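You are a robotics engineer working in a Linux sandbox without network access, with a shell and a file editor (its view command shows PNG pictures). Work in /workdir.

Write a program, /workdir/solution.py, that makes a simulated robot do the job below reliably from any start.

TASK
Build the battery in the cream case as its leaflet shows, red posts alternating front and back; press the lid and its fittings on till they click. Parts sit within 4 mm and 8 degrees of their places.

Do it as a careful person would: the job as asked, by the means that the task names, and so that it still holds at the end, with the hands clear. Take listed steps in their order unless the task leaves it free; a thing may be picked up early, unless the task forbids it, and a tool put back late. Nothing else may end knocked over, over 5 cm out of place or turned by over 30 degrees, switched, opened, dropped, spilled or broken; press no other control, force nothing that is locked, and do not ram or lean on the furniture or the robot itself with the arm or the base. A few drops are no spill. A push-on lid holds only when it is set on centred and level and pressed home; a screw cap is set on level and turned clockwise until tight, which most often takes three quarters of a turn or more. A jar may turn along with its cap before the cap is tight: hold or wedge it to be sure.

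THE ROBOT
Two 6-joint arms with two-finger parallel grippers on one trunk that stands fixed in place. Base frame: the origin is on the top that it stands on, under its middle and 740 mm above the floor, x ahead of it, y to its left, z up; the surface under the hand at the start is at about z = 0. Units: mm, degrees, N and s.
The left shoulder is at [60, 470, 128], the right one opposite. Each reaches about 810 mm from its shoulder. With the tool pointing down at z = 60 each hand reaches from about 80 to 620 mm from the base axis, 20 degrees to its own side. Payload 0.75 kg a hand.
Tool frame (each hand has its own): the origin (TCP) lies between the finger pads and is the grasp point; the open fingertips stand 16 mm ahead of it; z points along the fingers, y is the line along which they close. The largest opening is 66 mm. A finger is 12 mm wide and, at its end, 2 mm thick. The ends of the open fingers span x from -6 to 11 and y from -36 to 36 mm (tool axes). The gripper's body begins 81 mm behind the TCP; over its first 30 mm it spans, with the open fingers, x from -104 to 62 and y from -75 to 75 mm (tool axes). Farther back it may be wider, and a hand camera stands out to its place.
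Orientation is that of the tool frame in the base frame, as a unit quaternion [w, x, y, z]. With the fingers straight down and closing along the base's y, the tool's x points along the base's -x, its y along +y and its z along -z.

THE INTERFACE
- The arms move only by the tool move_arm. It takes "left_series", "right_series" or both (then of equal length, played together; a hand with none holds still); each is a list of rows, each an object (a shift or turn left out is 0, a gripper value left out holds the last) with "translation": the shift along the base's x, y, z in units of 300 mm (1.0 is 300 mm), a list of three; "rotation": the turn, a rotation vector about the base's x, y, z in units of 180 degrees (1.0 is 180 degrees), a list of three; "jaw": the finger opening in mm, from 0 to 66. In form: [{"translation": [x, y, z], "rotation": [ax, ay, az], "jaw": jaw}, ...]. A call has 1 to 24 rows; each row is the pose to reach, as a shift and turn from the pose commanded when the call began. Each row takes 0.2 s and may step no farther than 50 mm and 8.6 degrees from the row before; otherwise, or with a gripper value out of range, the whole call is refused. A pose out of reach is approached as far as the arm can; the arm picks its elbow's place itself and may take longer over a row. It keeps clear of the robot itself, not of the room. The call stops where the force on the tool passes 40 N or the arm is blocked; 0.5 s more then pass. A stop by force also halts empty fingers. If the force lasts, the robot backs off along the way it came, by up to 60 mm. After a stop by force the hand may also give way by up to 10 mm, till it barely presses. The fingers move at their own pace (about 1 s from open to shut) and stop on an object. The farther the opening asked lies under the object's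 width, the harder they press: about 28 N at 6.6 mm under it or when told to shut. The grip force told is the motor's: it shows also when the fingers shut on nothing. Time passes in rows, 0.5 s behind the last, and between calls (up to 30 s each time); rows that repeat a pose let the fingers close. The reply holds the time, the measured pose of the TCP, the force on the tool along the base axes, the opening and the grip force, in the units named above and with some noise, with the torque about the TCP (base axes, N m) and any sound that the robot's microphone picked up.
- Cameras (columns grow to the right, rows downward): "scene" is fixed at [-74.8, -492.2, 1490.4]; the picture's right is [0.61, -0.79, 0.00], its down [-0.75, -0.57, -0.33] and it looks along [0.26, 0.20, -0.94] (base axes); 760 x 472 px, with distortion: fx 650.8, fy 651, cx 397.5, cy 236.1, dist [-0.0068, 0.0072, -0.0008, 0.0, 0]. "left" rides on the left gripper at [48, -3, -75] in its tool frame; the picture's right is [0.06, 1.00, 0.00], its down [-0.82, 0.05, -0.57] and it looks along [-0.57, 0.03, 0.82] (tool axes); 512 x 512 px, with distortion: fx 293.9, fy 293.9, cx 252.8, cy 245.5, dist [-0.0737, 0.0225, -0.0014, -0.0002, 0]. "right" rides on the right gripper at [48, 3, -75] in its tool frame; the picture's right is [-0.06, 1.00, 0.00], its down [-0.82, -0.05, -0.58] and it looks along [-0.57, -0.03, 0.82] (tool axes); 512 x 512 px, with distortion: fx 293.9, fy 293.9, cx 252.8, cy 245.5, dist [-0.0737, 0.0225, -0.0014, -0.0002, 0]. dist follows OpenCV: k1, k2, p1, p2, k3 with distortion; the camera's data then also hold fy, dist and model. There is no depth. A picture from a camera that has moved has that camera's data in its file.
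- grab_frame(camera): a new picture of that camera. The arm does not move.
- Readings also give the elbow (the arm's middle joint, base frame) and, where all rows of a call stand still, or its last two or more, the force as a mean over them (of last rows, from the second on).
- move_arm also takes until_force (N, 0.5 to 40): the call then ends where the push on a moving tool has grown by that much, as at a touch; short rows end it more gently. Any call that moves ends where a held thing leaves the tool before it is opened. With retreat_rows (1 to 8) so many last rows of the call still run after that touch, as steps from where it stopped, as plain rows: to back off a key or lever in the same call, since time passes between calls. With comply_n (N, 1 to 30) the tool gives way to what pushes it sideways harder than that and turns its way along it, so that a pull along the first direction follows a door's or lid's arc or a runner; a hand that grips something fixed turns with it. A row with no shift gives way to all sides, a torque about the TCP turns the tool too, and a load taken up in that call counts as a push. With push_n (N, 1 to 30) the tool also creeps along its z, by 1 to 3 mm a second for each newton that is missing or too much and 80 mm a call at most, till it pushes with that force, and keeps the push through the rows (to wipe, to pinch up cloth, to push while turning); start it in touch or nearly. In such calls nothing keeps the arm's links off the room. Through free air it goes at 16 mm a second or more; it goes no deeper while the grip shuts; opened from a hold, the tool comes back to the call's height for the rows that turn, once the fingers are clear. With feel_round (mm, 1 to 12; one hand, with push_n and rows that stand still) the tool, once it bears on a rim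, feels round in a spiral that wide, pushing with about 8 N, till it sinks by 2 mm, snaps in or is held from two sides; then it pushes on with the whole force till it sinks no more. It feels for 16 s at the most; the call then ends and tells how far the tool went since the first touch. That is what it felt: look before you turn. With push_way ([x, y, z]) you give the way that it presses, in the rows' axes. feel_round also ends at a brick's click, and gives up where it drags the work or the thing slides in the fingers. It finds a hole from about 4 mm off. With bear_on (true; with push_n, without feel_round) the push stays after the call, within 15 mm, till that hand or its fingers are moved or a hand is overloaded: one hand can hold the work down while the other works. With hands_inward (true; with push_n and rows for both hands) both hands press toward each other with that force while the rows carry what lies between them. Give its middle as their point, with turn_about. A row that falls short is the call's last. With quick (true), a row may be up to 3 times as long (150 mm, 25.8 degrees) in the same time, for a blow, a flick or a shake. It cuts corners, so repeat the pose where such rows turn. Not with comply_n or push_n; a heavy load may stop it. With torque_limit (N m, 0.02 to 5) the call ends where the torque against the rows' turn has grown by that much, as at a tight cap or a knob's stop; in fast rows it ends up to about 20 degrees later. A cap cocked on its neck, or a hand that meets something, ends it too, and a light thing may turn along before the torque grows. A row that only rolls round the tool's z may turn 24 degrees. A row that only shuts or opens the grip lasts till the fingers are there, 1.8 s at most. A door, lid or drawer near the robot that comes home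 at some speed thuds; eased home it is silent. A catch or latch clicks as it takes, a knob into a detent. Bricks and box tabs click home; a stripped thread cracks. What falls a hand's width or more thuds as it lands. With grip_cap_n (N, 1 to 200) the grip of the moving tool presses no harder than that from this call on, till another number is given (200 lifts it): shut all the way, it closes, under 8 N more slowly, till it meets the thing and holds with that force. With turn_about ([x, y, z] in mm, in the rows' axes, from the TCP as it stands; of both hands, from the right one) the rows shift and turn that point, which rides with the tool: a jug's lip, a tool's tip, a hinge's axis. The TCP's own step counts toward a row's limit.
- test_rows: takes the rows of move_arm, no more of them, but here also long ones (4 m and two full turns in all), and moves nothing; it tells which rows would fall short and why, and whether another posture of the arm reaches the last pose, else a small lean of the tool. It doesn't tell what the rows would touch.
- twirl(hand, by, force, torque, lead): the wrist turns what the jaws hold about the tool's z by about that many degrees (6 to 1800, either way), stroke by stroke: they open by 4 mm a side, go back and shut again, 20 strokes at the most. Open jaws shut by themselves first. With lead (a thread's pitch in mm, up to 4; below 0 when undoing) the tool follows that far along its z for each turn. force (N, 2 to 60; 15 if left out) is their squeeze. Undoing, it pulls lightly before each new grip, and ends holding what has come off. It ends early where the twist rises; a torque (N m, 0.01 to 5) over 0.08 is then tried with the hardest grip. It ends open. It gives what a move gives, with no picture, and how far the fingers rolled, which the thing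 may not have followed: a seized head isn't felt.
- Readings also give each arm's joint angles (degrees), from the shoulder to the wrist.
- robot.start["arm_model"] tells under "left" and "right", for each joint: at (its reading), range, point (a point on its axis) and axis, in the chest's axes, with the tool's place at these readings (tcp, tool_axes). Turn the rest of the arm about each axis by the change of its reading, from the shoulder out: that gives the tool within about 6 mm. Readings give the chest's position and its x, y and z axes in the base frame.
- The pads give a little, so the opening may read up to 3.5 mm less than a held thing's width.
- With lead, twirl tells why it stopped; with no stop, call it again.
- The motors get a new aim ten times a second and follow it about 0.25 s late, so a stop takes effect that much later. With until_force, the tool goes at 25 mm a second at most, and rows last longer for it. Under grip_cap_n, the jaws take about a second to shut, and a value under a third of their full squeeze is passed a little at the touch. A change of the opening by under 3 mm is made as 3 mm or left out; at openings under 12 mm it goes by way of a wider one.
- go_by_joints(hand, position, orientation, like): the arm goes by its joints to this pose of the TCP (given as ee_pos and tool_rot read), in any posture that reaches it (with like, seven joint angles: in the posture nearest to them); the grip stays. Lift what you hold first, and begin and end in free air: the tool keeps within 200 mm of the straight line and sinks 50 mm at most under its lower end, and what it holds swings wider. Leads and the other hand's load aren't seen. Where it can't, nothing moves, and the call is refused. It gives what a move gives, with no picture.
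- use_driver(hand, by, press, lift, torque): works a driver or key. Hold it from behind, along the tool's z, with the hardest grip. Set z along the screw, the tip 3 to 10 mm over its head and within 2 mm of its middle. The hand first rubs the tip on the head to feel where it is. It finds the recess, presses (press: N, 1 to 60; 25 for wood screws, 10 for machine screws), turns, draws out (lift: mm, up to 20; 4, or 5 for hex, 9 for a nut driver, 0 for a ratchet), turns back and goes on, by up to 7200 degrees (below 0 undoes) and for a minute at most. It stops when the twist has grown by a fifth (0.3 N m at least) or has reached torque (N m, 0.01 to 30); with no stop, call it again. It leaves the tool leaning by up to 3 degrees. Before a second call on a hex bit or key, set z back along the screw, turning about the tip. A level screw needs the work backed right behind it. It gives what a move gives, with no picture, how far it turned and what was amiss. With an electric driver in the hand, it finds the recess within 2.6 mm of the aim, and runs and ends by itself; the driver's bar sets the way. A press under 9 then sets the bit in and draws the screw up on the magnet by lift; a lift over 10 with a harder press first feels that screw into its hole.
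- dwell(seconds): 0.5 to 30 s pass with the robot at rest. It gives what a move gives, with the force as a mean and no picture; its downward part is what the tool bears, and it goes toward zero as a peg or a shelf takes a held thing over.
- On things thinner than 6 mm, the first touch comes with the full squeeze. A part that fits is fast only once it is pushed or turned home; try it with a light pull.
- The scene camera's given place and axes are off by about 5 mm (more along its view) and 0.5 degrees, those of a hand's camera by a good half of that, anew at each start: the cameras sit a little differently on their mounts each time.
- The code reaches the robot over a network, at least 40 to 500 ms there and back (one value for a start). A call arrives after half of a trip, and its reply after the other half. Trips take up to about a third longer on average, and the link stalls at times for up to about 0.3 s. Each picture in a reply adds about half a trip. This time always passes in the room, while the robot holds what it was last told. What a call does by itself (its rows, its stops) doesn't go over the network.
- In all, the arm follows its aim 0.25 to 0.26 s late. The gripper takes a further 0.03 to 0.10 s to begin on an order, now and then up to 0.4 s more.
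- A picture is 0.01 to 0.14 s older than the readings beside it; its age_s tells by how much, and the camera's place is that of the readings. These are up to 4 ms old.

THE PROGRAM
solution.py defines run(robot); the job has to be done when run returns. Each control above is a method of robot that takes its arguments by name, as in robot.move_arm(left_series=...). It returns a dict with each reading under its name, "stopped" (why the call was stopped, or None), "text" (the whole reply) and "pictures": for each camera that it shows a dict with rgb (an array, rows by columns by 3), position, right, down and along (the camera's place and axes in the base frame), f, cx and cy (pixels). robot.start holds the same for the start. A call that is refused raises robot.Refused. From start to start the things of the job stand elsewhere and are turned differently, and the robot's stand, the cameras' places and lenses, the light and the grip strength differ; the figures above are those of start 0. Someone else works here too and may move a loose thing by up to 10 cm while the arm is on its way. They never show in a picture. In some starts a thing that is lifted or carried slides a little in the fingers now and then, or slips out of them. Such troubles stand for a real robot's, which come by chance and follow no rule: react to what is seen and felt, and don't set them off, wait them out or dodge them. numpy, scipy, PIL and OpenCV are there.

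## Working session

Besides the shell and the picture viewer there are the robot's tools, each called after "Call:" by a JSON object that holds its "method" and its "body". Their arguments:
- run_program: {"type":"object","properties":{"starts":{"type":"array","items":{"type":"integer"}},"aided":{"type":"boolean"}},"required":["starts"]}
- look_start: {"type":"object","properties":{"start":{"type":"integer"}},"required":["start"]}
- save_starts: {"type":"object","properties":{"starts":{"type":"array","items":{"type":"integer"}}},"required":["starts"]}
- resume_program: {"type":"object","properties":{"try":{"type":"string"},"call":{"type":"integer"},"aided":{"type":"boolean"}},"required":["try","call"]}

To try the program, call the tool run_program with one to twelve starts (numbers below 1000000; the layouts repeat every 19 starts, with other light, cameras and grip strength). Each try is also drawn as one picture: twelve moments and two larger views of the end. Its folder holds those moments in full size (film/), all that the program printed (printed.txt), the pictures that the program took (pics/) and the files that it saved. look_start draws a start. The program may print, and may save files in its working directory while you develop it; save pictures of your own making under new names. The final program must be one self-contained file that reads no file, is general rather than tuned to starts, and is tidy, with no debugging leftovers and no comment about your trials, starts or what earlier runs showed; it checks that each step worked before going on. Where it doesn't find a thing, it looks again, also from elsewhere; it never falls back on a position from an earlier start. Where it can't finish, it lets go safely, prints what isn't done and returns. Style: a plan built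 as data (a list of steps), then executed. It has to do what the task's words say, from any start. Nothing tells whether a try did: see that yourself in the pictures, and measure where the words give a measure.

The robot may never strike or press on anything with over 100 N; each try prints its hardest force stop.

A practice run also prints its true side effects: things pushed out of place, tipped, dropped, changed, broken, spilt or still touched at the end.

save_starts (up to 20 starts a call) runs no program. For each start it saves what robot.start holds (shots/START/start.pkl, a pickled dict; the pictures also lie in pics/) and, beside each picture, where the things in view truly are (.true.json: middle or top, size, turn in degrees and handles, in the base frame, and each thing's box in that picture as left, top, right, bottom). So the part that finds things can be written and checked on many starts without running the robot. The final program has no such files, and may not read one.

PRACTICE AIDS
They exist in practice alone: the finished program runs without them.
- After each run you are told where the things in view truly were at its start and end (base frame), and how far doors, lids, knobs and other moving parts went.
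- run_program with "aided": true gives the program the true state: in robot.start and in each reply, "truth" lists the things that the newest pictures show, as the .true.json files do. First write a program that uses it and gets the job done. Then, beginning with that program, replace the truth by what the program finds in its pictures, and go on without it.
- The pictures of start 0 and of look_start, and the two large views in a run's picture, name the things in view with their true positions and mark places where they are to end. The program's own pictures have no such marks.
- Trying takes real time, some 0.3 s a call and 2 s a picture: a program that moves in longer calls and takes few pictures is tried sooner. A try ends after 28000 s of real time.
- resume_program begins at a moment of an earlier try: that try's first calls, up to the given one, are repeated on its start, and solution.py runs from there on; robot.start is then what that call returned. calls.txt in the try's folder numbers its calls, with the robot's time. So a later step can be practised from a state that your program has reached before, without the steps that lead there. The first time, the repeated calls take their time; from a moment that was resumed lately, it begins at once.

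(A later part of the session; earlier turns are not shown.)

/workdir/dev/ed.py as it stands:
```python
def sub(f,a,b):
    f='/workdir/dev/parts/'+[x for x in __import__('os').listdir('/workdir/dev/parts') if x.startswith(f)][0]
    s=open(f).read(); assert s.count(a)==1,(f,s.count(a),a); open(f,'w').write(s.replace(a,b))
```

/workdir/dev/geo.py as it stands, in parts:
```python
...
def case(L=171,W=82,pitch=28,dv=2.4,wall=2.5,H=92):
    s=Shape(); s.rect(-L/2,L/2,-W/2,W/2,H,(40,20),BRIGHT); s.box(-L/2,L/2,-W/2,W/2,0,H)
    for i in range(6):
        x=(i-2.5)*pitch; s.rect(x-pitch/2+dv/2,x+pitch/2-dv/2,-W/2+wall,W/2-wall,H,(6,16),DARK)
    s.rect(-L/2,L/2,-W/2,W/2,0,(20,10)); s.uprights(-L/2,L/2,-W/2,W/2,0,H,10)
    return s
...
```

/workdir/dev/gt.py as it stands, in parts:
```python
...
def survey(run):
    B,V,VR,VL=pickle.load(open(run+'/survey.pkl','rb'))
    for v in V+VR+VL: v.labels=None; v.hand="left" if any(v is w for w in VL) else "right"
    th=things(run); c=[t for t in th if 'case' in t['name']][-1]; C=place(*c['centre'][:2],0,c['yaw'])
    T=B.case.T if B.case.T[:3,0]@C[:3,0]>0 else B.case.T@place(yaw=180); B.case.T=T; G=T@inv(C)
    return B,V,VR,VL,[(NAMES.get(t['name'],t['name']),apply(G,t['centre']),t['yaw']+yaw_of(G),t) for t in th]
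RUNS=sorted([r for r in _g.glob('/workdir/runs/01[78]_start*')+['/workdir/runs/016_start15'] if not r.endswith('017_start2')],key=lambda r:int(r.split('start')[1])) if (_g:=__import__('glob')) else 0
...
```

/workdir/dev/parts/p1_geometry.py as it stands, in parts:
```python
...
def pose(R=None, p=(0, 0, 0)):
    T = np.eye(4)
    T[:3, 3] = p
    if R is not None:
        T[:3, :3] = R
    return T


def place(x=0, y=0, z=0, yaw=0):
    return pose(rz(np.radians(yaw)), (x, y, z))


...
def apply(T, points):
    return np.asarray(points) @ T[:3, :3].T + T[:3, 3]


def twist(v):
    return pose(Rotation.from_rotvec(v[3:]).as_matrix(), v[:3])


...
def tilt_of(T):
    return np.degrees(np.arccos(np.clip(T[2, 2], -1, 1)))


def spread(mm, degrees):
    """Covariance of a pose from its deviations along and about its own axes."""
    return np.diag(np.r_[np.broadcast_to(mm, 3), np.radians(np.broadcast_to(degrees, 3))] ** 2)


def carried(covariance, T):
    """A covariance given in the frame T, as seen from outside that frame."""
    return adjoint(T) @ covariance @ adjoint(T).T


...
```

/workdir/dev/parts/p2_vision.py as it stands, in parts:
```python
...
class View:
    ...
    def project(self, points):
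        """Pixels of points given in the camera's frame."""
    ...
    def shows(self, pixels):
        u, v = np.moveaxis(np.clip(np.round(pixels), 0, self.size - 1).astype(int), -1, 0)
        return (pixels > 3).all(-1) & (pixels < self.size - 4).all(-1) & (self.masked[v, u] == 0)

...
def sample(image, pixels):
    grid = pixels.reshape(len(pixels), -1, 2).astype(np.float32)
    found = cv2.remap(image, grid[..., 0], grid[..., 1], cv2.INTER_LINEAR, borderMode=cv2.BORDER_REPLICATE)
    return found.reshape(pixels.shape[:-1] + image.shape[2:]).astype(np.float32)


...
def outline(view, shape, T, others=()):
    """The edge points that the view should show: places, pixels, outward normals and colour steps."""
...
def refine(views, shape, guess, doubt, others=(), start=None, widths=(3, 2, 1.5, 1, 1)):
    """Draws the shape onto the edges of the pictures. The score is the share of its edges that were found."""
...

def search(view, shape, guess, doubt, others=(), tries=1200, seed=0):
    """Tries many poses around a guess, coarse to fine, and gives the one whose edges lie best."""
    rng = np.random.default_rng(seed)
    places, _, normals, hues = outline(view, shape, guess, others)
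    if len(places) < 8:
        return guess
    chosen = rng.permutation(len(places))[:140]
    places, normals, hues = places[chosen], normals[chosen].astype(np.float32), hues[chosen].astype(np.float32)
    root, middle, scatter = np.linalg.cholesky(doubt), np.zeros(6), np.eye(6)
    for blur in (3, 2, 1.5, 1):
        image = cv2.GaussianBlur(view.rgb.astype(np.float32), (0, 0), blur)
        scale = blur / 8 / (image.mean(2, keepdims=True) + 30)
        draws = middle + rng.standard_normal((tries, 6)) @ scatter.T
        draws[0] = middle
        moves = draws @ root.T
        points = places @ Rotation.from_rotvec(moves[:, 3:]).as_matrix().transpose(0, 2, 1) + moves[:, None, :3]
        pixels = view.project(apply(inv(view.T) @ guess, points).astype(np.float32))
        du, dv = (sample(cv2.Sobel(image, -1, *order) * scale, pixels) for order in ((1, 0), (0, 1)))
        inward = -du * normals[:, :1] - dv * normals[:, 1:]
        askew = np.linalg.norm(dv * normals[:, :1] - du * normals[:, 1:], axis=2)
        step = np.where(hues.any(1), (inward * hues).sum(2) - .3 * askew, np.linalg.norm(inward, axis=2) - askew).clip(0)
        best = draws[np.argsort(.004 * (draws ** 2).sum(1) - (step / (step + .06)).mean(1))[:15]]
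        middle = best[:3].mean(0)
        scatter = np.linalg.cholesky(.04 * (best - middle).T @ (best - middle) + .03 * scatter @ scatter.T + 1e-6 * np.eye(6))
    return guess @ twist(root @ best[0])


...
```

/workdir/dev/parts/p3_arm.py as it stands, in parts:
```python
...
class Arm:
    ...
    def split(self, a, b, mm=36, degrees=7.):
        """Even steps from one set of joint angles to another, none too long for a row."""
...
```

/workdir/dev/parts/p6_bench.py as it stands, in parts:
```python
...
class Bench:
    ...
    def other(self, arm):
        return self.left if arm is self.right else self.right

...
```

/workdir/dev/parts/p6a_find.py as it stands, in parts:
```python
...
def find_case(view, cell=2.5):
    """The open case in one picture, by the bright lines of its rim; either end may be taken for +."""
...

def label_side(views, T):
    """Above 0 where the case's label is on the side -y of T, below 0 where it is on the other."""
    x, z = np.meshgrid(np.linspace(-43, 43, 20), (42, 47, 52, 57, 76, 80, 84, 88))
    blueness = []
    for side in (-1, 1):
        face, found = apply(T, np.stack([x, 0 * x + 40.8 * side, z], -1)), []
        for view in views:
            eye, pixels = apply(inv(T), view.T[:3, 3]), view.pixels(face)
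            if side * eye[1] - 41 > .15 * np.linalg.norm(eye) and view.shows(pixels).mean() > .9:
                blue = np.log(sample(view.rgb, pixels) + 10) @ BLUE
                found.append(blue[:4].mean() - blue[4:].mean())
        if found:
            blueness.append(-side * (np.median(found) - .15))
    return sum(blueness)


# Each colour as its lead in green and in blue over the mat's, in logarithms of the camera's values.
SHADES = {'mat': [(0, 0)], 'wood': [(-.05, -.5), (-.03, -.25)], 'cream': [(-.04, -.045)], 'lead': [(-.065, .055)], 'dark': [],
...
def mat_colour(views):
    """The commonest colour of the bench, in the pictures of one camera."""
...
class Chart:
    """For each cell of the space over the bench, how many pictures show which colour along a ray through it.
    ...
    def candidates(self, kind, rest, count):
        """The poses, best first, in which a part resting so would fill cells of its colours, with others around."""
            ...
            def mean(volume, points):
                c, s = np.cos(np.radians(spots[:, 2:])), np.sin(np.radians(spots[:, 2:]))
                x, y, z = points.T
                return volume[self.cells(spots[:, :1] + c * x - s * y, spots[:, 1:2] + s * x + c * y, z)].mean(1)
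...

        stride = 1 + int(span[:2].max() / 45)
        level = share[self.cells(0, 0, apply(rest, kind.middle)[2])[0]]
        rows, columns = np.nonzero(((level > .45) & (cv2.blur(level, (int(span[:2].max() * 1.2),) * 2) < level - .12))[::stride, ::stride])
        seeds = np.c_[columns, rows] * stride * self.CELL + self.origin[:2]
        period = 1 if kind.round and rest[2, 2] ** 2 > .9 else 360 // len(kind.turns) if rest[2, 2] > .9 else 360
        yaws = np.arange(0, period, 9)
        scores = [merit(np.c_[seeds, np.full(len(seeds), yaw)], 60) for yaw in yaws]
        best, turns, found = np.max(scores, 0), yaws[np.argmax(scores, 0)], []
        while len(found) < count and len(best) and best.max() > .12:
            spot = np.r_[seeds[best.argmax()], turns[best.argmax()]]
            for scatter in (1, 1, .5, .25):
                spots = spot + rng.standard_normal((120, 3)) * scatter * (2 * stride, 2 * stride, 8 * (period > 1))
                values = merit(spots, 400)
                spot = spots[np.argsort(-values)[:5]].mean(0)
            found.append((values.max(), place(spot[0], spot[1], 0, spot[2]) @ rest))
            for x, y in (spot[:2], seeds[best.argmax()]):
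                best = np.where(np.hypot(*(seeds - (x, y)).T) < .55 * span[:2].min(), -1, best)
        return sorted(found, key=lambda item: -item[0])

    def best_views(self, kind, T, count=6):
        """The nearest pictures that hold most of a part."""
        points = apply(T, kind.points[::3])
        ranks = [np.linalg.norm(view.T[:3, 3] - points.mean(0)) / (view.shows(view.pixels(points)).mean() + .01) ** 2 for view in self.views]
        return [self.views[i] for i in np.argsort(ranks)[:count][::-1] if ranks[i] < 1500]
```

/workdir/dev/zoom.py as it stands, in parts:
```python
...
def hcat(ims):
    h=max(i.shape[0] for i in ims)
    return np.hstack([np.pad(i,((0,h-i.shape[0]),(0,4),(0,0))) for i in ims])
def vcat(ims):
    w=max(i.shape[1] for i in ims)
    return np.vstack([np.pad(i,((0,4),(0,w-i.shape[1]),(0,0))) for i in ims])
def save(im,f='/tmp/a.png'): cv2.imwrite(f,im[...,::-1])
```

View /tmp/a.png

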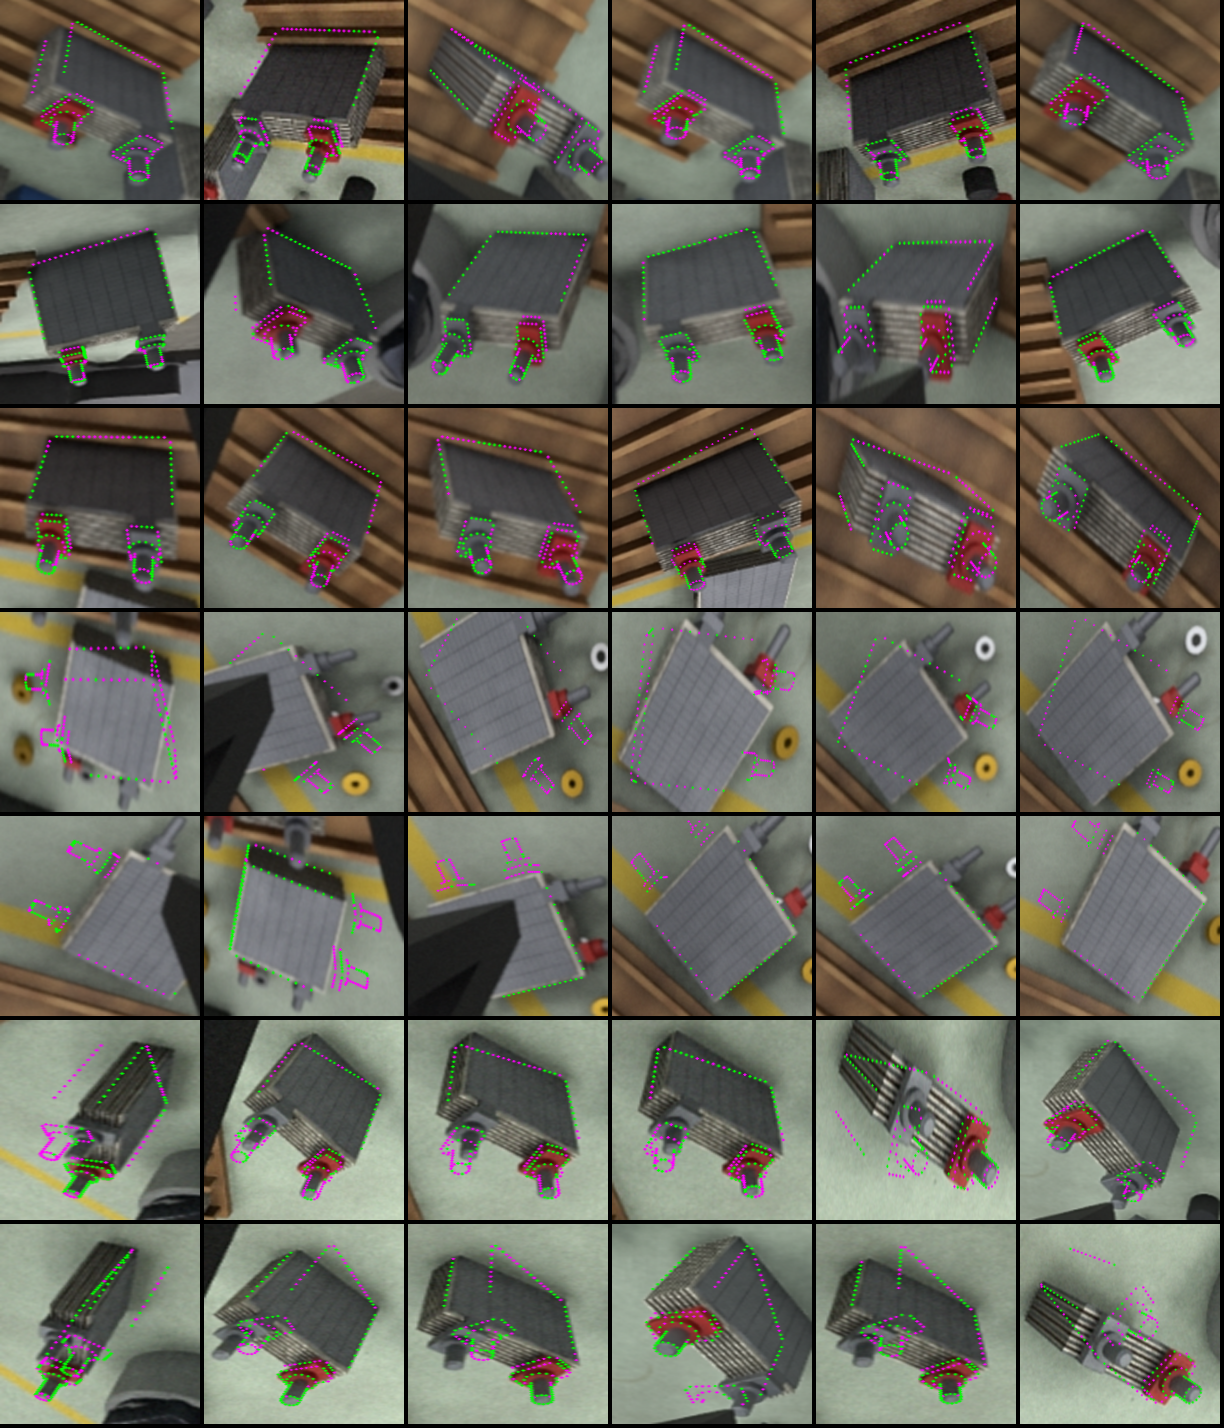

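```bash
cd /workdir/dev; python - <<'E'
f='parts/p2_vision.py'; s=open(f).read()
a=s.index('def search(view')
s=s[:a]+'''def search(views, shape, guess, doubt, others=(), tries=1200, seed=0):
    """Tries many poses around a guess, coarse to fine, and gives the one whose edges lie best."""
    rng, edges = np.random.default_rng(seed), []
    for view in views:
        places, _, normals, hues = outline(view, shape, guess, others)
        chosen = rng.permutation(len(places))[:int(140 / len(views) ** .6)]
        if len(chosen) >= 8:
            edges.append((view, places[chosen], normals[chosen].astype(np.float32), hues[chosen].astype(np.float32)))
    root, middle, scatter, best = np.linalg.cholesky(doubt), np.zeros(6), np.eye(6), np.zeros((1, 6))
    for blur in (3, 2, 1.5, 1) if edges else ():
        draws = middle + rng.standard_normal((tries, 6)) @ scatter.T
        draws[0] = middle
        moves, steps = draws @ root.T, []
        turns = Rotation.from_rotvec(moves[:, 3:]).as_matrix().transpose(0, 2, 1)
        for view, places, normals, hues in edges:
            image = cv2.GaussianBlur(view.rgb.astype(np.float32), (0, 0), blur)
            scale = blur / 8 / (image @ np.full((3, 1), 1 / 3, np.float32) + 30)
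            pixels = view.project(apply(inv(view.T) @ guess, places @ turns + moves[:, None, :3]).astype(np.float32))
            du, dv = (sample(cv2.Sobel(image, -1, *order) * scale, pixels) for order in ((1, 0), (0, 1)))
            inward = -du * normals[:, :1] - dv * normals[:, 1:]
            askew = np.linalg.norm(dv * normals[:, :1] - du * normals[:, 1:], axis=2)
            steps.append(np.where(hues.any(1), (inward * hues).sum(2) - .3 * askew, np.linalg.norm(inward, axis=2) - askew).clip(0))
        steps = np.hstack(steps)
        best = draws[np.argsort(.004 * (draws ** 2).sum(1) - (steps / (steps + .06)).mean(1))[:15]]
        middle = best[:3].mean(0)
        scatter = np.linalg.cholesky(.04 * (best - middle).T @ (best - middle) + .03 * scatter @ scatter.T + 1e-6 * np.eye(6))
    return guess @ twist(root @ best[0])


def locate(views, shape, guess, doubt, others=(), good=.6, searches=2, widths=(3, 2, 1.5, 1, 1)):
    """Refines a guess and, while that fits badly, searches around it."""
    best = refine(views, shape, guess, doubt, others, widths=widths)
    for seed in range(searches):
        if best.score >= good:
            break
        start = search(views[-4:], shape, guess, doubt, others, seed=seed)
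        best = max(best, refine(views, shape, guess, doubt, others, start), key=lambda fit: fit.score)
    return best
'''
open(f,'w').write(s)
from ed import sub
sub('p6a','''        best, turns, found = np.max(scores, 0), yaws[np.argmax(scores, 0)], []
        while len(found) < count and len(best) and best.max() > .12:
            spot = np.r_[seeds[best.argmax()], turns[best.argmax()]]
''','''        scores, found = np.array(scores), []
        while len(found) < count and scores.size and scores.max() > .2:
            turn, seed = np.unravel_index(scores.argmax(), scores.shape)
            first = spot = np.r_[seeds[seed], yaws[turn]]
''')
sub('p6a','''            for x, y in (spot[:2], seeds[best.argmax()]):
                best = np.where(np.hypot(*(seeds - (x, y)).T) < .55 * span[:2].min(), -1, best)
''','''            for x, y, yaw in (first, spot):
                alike = (abs((yaws - yaw + 180) % 360 - 180) < 50) | (rest[2, 2] > .9)
                scores[np.ix_(alike, np.hypot(*(seeds - (x, y)).T) < .55 * span[:2].min())] = -1
''')
E
cat > h11.py <<'E'
from gt import *
rows=[]
for r in RUNS:
  if r.split('start')[1] not in sys.argv[1:]: continue
  B,V,VR,VL,G=survey(r); mats={'right':mat_colour(VR),'left':mat_colour(VL)}; C=Chart(V+VR+VL,mats); K=KINDS['pack']
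  for rest in [np.eye(4)]+K.falls:
   t=time.time(); cs=C.candidates(K,rest,9 if rest[2,2]>.9 else 12); print('t',time.time()-t)
   for s,T in cs:
    views=C.best_views(K,T); d=carried(spread((4,4,6),(5,5,8) if rest[2,2]>.9 else (8,8,12)),pose(rest[:3,:3].T,K.middle))
    c=apply(T,K.middle); g=min([g for g in G if g[0]=='pack'],key=lambda g:np.linalg.norm((c-g[1])[:2])); e=np.linalg.norm((c-g[1])[:2])
    if rest[2,2]<.9 and e<50 and g[3]['tilt']<45: continue
    t=time.time(); f=locate(views,K.shape,T,d,widths=(6,4,3,2,1.5,1,1),good=.58); c=apply(f.T,K.middle)
    print(r[-7:],rest[2,2].round(),round(s,2),round(f.score,2),c,(c-g[1]).round(),round(tilt_of(f.T)),g[3]['tilt'],round(time.time()-t,1))
E
python h11.py 3 11 15
```

```text
t 1.763871192932129
_start3 1.0 0.68 0.63 [187.92 -26.28  51.42] [-1. -1. -1.] 0 0 0.1
_start3 1.0 0.56 0.68 [437.01  62.33  51.32] [-1. -0. -1.] 0 0 0.1
_start3 1.0 0.54 0.6 [435.75 228.44  50.61] [-2. -0. -1.] 1 0 0.1
_start3 1.0 0.52 0.65 [552.17 131.32  49.1 ] [-2. -1. -3.] 0 0 0.1
_start3 1.0 0.51 0.54 [331.19 124.97  57.11] [-2. -1. -3.] 1 0 0.7
_start3 1.0 0.5 0.68 [363.64 -53.82  51.39] [-1. -0. -1.] 0 0 0.1
_start3 1.0 0.46 0.3 [190.27  14.04  50.33] [ 2. 39. -2.] 4 0 0.7
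_start3 1.0 0.41 0.23 [173.99  11.09  52.57] [-15.  36.   1.] 2 0 0.7
_start3 1.0 0.38 0.28 [585.57 140.88  46.72] [32.  9. -5.] 6 0 0.7
t 1.6940438747406006
_start3 0.0 0.33 0.2 [348.63 317.4   18.4 ] [-89.  89. -34.] 93 0 0.7
_start3 0.0 0.28 0.25 [ 522.5  -144.23   15.96] [158. -91. -36.] 85 0 0.7
_start3 0.0 0.27 0.39 [541.07 430.62  16.82] [103. 202. -35.] 96 0 0.7
_start3 0.0 0.22 0.41 [531.1  405.8   34.06] [ 93. 177. -18.] 75 0 0.7
_start3 0.0 0.18 0.21 [519.18 348.58  10.35] [ 81. 120. -42.] 80 0 0.6
_start3 0.0 0.07 0.26 [ 487.63 -190.09   13.55] [ 123. -137.  -38.] 82 0 0.6
t 1.6727395057678223
_start3 0.0 0.37 0.25 [327.43 327.42  13.61] [-111.   99.  -38.] 98 0 0.6
_start3 0.0 0.34 0.24 [359.49 312.05  16.97] [-79.  84. -35.] 87 0 0.6
_start3 0.0 0.26 0.23 [ 532.38 -150.44   21.03] [168. -97. -31.] 79 0 0.6
_start3 0.0 0.21 0.34 [523.82 413.89   7.6 ] [ 86. 185. -44.] 79 0 0.6
_start3 0.0 0.14 0.24 [ 527.57 -316.27   22.49] [ 163. -263.  -30.] 76 0 0.7
_start3 0.0 0.11 0.18 [ 116.59 -670.14    7.08] [ -72. -645.  -45.] 88 0 0.7
_start3 0.0 0.11 0.13 [ 244.66 -711.8     7.92] [-120. -658.  -44.] 85 0 0.6
_start3 0.0 0.09 0.3 [ 35.79 393.84  14.03] [-297.  268.  -46.] 82 0 0.6
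_start3 0.0 0.09 0.22 [ 92.73 394.7   16.72] [-240.  269.  -43.] 99 0 0.6
_start3 0.0 0.09 0.26 [ 131.93 -503.21   17.36] [ -57. -478.  -35.] 91 0 0.6
t 1.7223379611968994
start11 1.0 0.73 0.66 [194.99 -52.19  50.92] [ 0. -0. -1.] 0 0 0.1
start11 1.0 0.64 0.66 [438.16 140.76  51.11] [-1. -1. -1.] 0 0 0.1
start11 1.0 0.54 0.66 [93.51 47.29 53.95] [-0. -1. -2.] 6 7 0.4
start11 1.0 0.52 0.69 [458.93  24.47  51.4 ] [-1.  0. -1.] 0 0 0.1
start11 1.0 0.5 0.59 [231.61 127.7   58.69] [-0. -1. -1.] 1 0 0.7
start11 1.0 0.45 0.4 [197.85 -95.72  51.42] [  3. -44.  -1.] 1 0 0.7
start11 1.0 0.38 0.32 [467.32 140.    51.07] [28. -1. -1.] 2 0 0.7
start11 1.0 0.36 0.3 [120.14  73.23  45.12] [ 26.  25. -11.] 8 7 0.7
start11 1.0 0.35 0.26 [260.37 152.    47.16] [ 28.  23. -13.] 8 0 0.7
t 1.622629165649414
start11 0.0 0.59 0.19 [226.9  280.9   17.65] [ 9. -7. -1.] 95 82 0.6
start11 0.0 0.48 0.26 [240.77 279.46  10.76] [23. -8. -8.] 99 82 0.6
start11 0.0 0.43 0.38 [212.86 256.65  18.22] [ -5. -31.  -1.] 92 82 0.6
start11 0.0 0.4 0.16 [ 439.34 -441.28   14.99] [ 245. -389.  -37.] 96 0 0.6
start11 0.0 0.38 0.59 [216.89 286.76  17.64] [-1. -1. -1.] 82 82 0.1
start11 0.0 0.35 0.29 [201.   275.87  14.65] [-16. -12.  -4.] 88 82 0.6
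start11 0.0 0.34 0.18 [340.49 321.5   17.71] [123.  34.  -1.] 90 82 0.6
start11 0.0 0.33 0.3 [228.26 269.96  19.14] [ 11. -18.   0.] 82 82 0.6
start11 0.0 0.28 0.21 [570.34 -44.77  20.49] [111. -69. -32.] 93 0 0.6
start11 0.0 0.27 0.3 [528.98 408.47  16.36] [ 90. 267. -36.] 89 0 0.6
start11 0.0 0.26 0.33 [534.9  383.87  16.74] [ 96. 243. -35.] 81 0 0.6
t 1.6444628238677979
start11 0.0 0.74 0.64 [216.9  286.76  17.78] [-1. -1. -1.] 82 82 0.1
start11 0.0 0.42 0.3 [228.04 270.46  16.87] [ 11. -17.  -2.] 86 82 0.6
start11 0.0 0.39 0.18 [ 451.53 -421.9    11.15] [  -8. -446.  -41.] 95 0 0.6
start11 0.0 0.38 0.3 [200.67 275.97  14.37] [-17. -12.  -5.] 90 82 0.6
start11 0.0 0.38 0.22 [211.66 309.43  12.65] [-6. 22. -6.] 92 82 0.6
start11 0.0 0.34 0.39 [212.81 256.65  18.31] [ -5. -31.  -1.] 92 82 0.6
start11 0.0 0.3 0.23 [229.14 289.49  11.89] [12.  2. -7.] 94 82 0.6
start11 0.0 0.24 0.22 [234.89 266.09  12.75] [ 17. -22.  -6.] 94 82 0.7
start11 0.0 0.24 0.33 [533.49 386.97  20.49] [ 94. 246. -32.] 96 0 0.6
start11 0.0 0.11 0.16 [ 106.47 -669.49   11.2 ] [ -88. -617.  -41.] 94 0 0.6
start11 0.0 0.1 0.19 [ 89.21 397.48  16.38] [-128.  110.   -3.] 98 82 0.7
t 1.7828712463378906
start15 1.0 0.68 0.78 [127.82 -52.21  51.95] [-1. -1. -0.] 0 0 0.1
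start15 1.0 0.56 0.77 [127.8  -52.23  51.97] [-1. -1. -0.] 0 0 0.4
start15 1.0 0.53 0.73 [476.11 -41.78  51.36] [-1.  1. -1.] 0 0 0.1
start15 1.0 0.52 0.7 [557.16  86.07  52.08] [-1.  2.  0.] 0 0 0.1
start15 1.0 0.5 0.77 [127.8  -52.25  51.97] [-1. -1. -0.] 0 0 0.7
start15 1.0 0.49 0.36 [108.61 -14.75  51.25] [-20.  36.  -1.] 2 0 0.7
start15 1.0 0.48 0.7 [264.44  81.21  59.72] [-2. -1. -0.] 1 0 0.4
start15 1.0 0.44 0.71 [369.89  20.11  59.72] [-1.  1. -0.] 1 0 0.4
start15 1.0 0.38 0.4 [593.58 109.18  52.32] [36. 25.  0.] 2 0 0.6
t 1.5105586051940918
start15 0.0 0.46 0.24 [330.76 224.81  15.13] [ 25.  35. -14.] 96 78 0.6
start15 0.0 0.46 0.34 [305.1  176.29  20.56] [ -1. -14.  -8.] 84 78 0.6
start15 0.0 0.38 0.28 [319.91 225.45   8.22] [ 14.  35. -21.] 78 78 0.6
start15 0.0 0.35 0.26 [346.78 218.04  12.55] [ 41.  28. -16.] 91 78 0.6
start15 0.0 0.26 0.27 [ 565.02 -221.14   16.17] [  88. -178.  -36.] 84 0 0.7
start15 0.0 0.23 0.28 [308.03 187.68  17.27] [  2.  -2. -12.] 85 78 0.6
start15 0.0 0.22 0.34 [318.01 174.27  14.51] [ 12. -16. -14.] 89 78 0.7
start15 0.0 0.2 0.31 [ 571.93 -400.14   13.28] [  95. -357.  -39.] 87 0 0.6
start15 0.0 0.16 0.2 [ 202.84 -692.94   14.86] [  74. -642.  -37.] 78 0 0.6
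start15 0.0 0.15 0.23 [ 170.57 -705.09   13.54] [  42. -654.  -38.] 95 0 0.6
start15 0.0 0.15 0.22 [ 174.45 -696.2    12.45] [  46. -645.  -40.] 83 0 0.6
start15 0.0 0.13 0.23 [ 371.87 -692.12   15.09] [-105. -649.  -37.] 90 0 0.7
t 1.5715539455413818
start15 0.0 0.45 0.25 [300.39 177.97  16.52] [ -6. -12. -12.] 83 78 0.7
start15 0.0 0.44 0.23 [322.91 218.77  21.5 ] [17. 29. -7.] 92 78 0.6
start15 0.0 0.31 0.23 [353.77 219.77  15.07] [ 48.  30. -14.] 86 78 0.7
start15 0.0 0.24 0.35 [317.94 174.67  15.54] [ 12. -15. -13.] 89 78 0.7
start15 0.0 0.19 0.43 [306.19 159.57  25.73] [  0. -30.  -3.] 98 78 0.7
start15 0.0 0.16 0.36 [ 566.8  -395.15   14.31] [  90. -352.  -38.] 91 0 0.7
start15 0.0 0.12 0.26 [ 130.75 -513.16   -1.62] [   2. -462.  -54.] 90 0 0.6
start15 0.0 0.11 0.25 [ 217.91 -721.38   12.61] [  89. -670.  -39.] 90 0 0.6
start15 0.0 0.1 0.25 [111.56 414.2   16.99] [-195.  224.  -12.] 91 78 0.6
start15 0.0 0.1 0.23 [ 76.87 397.93   9.47] [-229.  208.  -20.] 106 78 0.6
start15 0.0 0.09 0.19 [345.87 199.79  13.85] [ 40.  10. -15.] 91 78 0.6
start15 0.0 0.09 0.35 [ 24.23 395.     8.47] [-282.  205.  -21.] 75 78 0.7
```

```bash
cd /workdir/runs; cat 017_start2/notes.txt | cut -c1-150; for s in 0 1 3 4 5 9 11 12 16; do grep -B1 -E '^(right|left)' 017_start$s/notes.txt | grep sighting | cut -c1-120; done
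```

```text
case [273.87 -88.24   0.     0.     0.   138.55]
  sighting 0.9 [0.]
  sighting 0.9 [0. 0.]
  sighting 0.91 [0. 1. 1.]
  sighting 0.9 [0. 2. 1. 1.]
  sighting 0.9 [1. 2. 1. 0. 0.]
  sighting 0.91 [1. 2. 1. 1. 0. 0.]
  sighting 0.9 [     1.      2.      1.      1.      0.      0. 126363.]
  sighting 0.9 [     1.      2.      1.      1.      0.      0. 126360. 103854.]
  sighting 0.82 [     1.      2.      1.      1.      0.      0. 126366. 103854.  97179.]
  sighting 0.73 [     1.      2.      1.      1.      0.      0. 126371. 103801.  97184.  57762.]
  sighting 0.76 [  4443.   3107.    852.    376.   4289.   2088. 110099.  56334.  59374.  19984.  25367.]
  sighting 0.91 [31080. 21527.  7534.   186. 21520. 12573. 83632. 15036. 19107.  3290.   589. 71323.]
right [244.89 -77.61  -0.     0.    -0.   134.61] 49.0 5.00635695
19 90.9
  sighting 0.85 [0.]
  sighting 0.74 [  75. 1044.]
  sighting 0.77 [    0.  3509. 20110.]
  sighting 0.85 [    9.  3534. 18197.   853.]
  sighting 0.87 [   17.  3296. 16782.  1388.    10.]
  sighting 0.72 [  157.  1865. 16348.   602.     8.  3093.]
  sighting 0.73 [  654.   697. 14100.   368.     5.   215.   209.]
  sighting 0.79 [ 1020.  1045. 12978.   345.     7.    36.    65.    17.]
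  sighting 0.88 [  794.   784. 13256.   228.     4.    38.    66.    22.   125.]
left [244.88 -77.61  -0.    -0.02  -0.   134.63] 140.6 [0.58 0.92 0.74]
26 178.1 0.16418986233174795
calls 124
  sighting 0.84 [2. 3. 2. 5. 3. 2. 1. 5. 1. 3. 2. 8.]
  sighting 0.67 [  4.   1.   3.   8.   2.   4.   2.   6.   4. 116.]
  sighting 0.73 [ 1.  5.  2.  1.  9.  7.  2.  1. 11.  3.  1.  4.]
  sighting 0.85 [13362.     2.    35.     8.     4. 12399.     3.     3.    11.     2.]
  sighting 0.85 [ 1.  2.  1. 10.  1.  1.  1.  1.  3.  3.  1. 12.]
  sighting 0.87 [37012.     8.    10.     2.     6.     1.     1.     1.     4.     2.]
  sighting 0.91 [ 2. 13.  1.  4.  3. 15.  3.  7.  2.  7.  5. 18.]
  sighting 0.89 [11136.     8.    27.     4.     3.     4.    75.     2.     7.     4.]
  sighting 0.83 [10.  2.  2.  2.  1.  1.  1.  4.  2.  5.  1.  6.]
  sighting 0.87 [ 1.  3.  5.  6.  4.  5. 14.  5. 10.]
  sighting 0.86 [ 6.  4.  2.  1. 12.  1.  2.  1.  9.  9.  3. 15.]
  sighting 0.87 [12188.    20.     2.    18.     3.     3.     2.     2.     2.     7.]
  sighting 0.92 [ 1.  1.  1.  1.  6.  3.  3.  0. 10.  2.  8.  2.]
  sighting 0.86 [10290.     0.     3. 11838. 11835.     2.     2.     1.     2.]
  sighting 0.82 [3. 2. 1. 1. 1. 1. 4. 3. 6. 6. 1. 2.]
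  sighting 0.87 [7. 1. 4. 6. 1. 1. 1. 2. 2. 2.]
  sighting 0.89 [1. 2. 3. 1. 9. 4. 2. 1. 1. 2. 1. 1.]
  sighting 0.88 [ 4.  1. 10.  6.  1. 19.  2.  4.  1.]
```

```bash
cd /workdir/dev; cat > h12.py <<'E'
from gt import *
rows=[]
for r in RUNS:
  if r.split('start')[1] not in sys.argv[1:]: continue
  B,V,VR,VL,G=survey(r); T=B.case.T; x,z=np.meshgrid(np.linspace(-85,85,120),np.linspace(92,0,66))
  for side in (-1,1):
    face=apply(T,np.stack([x,0*x+40.8*side,z],-1)); ims=[]
    for v in V+VR+VL:
        eye,px=apply(inv(T),v.T[:3,3]),v.pixels(face)
        if side*eye[1]-41>.15*np.linalg.norm(eye) and v.shows(px).mean()>.8: ims.append(sample(v.rgb,px).astype(np.uint8))
    rows.append(hcat(ims[:10]) if ims else np.zeros((66,120,3),np.uint8))
save(vcat(rows))
E
python h12.py 3 0 1 5 11
```

```text
(no output)
```

View /tmp/a.png

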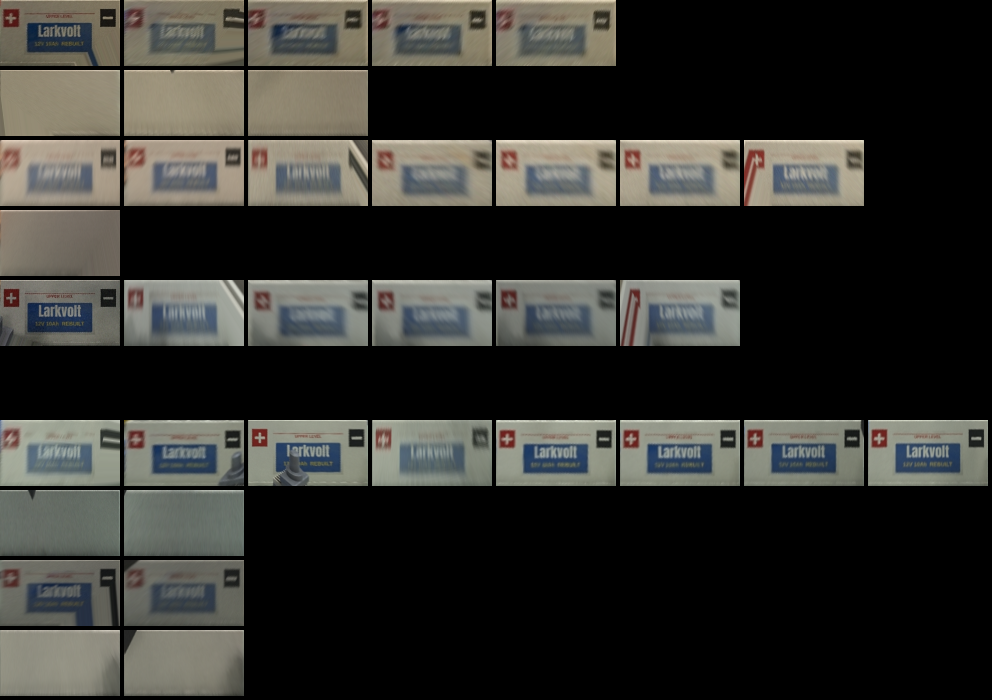

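```bash
cd /workdir/dev; python - <<'E'
from ed import sub
f='parts/p6a_find.py'; s=open(f).read()
a=s.index('def label_side('); b=s.index('# Each colour as')
s=s[:a]+'''def sight_case(view, guess):
    """The open case near a guess or anywhere else in the picture. A fit that is off by one cell also looks fair."""
    shape, doubt = KINDS['case'].shape, carried(spread(3, 1.2), place(z=92))
    fit = locate([view], shape, guess, doubt, good=.7, searches=1)
    fit = max([fit] + [refine([view], shape, fit.T @ place(x), doubt) for x in (-28, 28)], key=lambda fit: fit.score)
    if fit.score < .78:
        fit = max(fit, find_case(view), key=lambda fit: fit.score)
    return fit if fit.T[:3, 0] @ guess[:3, 0] > 0 else Fit(fit.T @ place(yaw=180), fit.covariance, fit.score, fit.count)


def label_side(views, T):
    """Above 0 where the case's blue label and red + are on the side -y of T, below 0 where they are on the other."""
    def patch(xs, zs):
        return np.array([(x, -40.8, z) for x in xs for z in zs])
    patches = patch(range(-40, 41, 5), (24, 30, 36, 57)), patch((-76, -62), (60, 74)), patch(range(-40, 41, 10), (64, 84))
    evidence = 0
    for way, face in ((1, T), (-1, T @ place(yaw=180))):
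        found = []
        for view in views:
            eye, pixels = apply(inv(face), view.T[:3, 3]), [view.pixels(apply(face, points)) for points in patches]
            if -eye[1] - 41 > .2 * np.linalg.norm(eye) and view.shows(np.vstack(pixels)).all():
                label, plus, plain = (np.log(sample(view.rgb, at) + 10).mean(0) for at in pixels)
                found.append((label - plain) @ BLUE + (plus - plain) @ RED)
        if found:
            evidence += way * (np.median(found) - .4)
    return evidence


'''+s[b:]
open(f,'w').write(s)
E
cat > h12.py <<'E'
from gt import *
for r in RUNS:
  B,V,VR,VL,G=survey(r); T=B.case.T; vs=V+VR+VL
  fr=[v for v in vs if apply(inv(T),v.T[:3,3])[1]<0]; bk=[v for v in vs if apply(inv(T),v.T[:3,3])[1]>0]
  print(r[-7:],label_side(vs,T),label_side(fr,T),label_side(bk,T),np.round([x for v in vs if (x:=label_side([v],T))],2))
E
python h12.py
```

```text
_start0 0.40475450229644777 0.007964288711547862 0.3967902135848999 [ 0.4   0.86  0.01 -0.07]
_start1 0.11043348670005793 0.11043348670005793 0 [0.12 0.03 0.1  0.27]
_start3 0.10248850440978996 0.10248850440978996 0 [ 0.92 -0.05 -0.02  0.23]
_start4 0.858066258430481 0.46147634267807003 0.3965899157524109 [0.46 0.4 ]
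_start5 0.8549221251010896 0.8549221251010896 0 [0.52 0.85 0.86 0.85 0.86 0.86]
_start9 0.376624330997467 -0.02681502342224129 0.4034393544197083 [ 0.4   0.4   0.4  -0.03]
start11 0.40028101253509524 0 0.40028101253509524 [0.4]
start12 0.7443619966506957 0.7443619966506957 0 [0.74]
start15 0.31842524576187126 0.31842524576187126 0 [0.38 0.46 0.26 0.1 ]
start16 0.6752041143178938 0.6752041143178938 0 [0.71 0.64]
```

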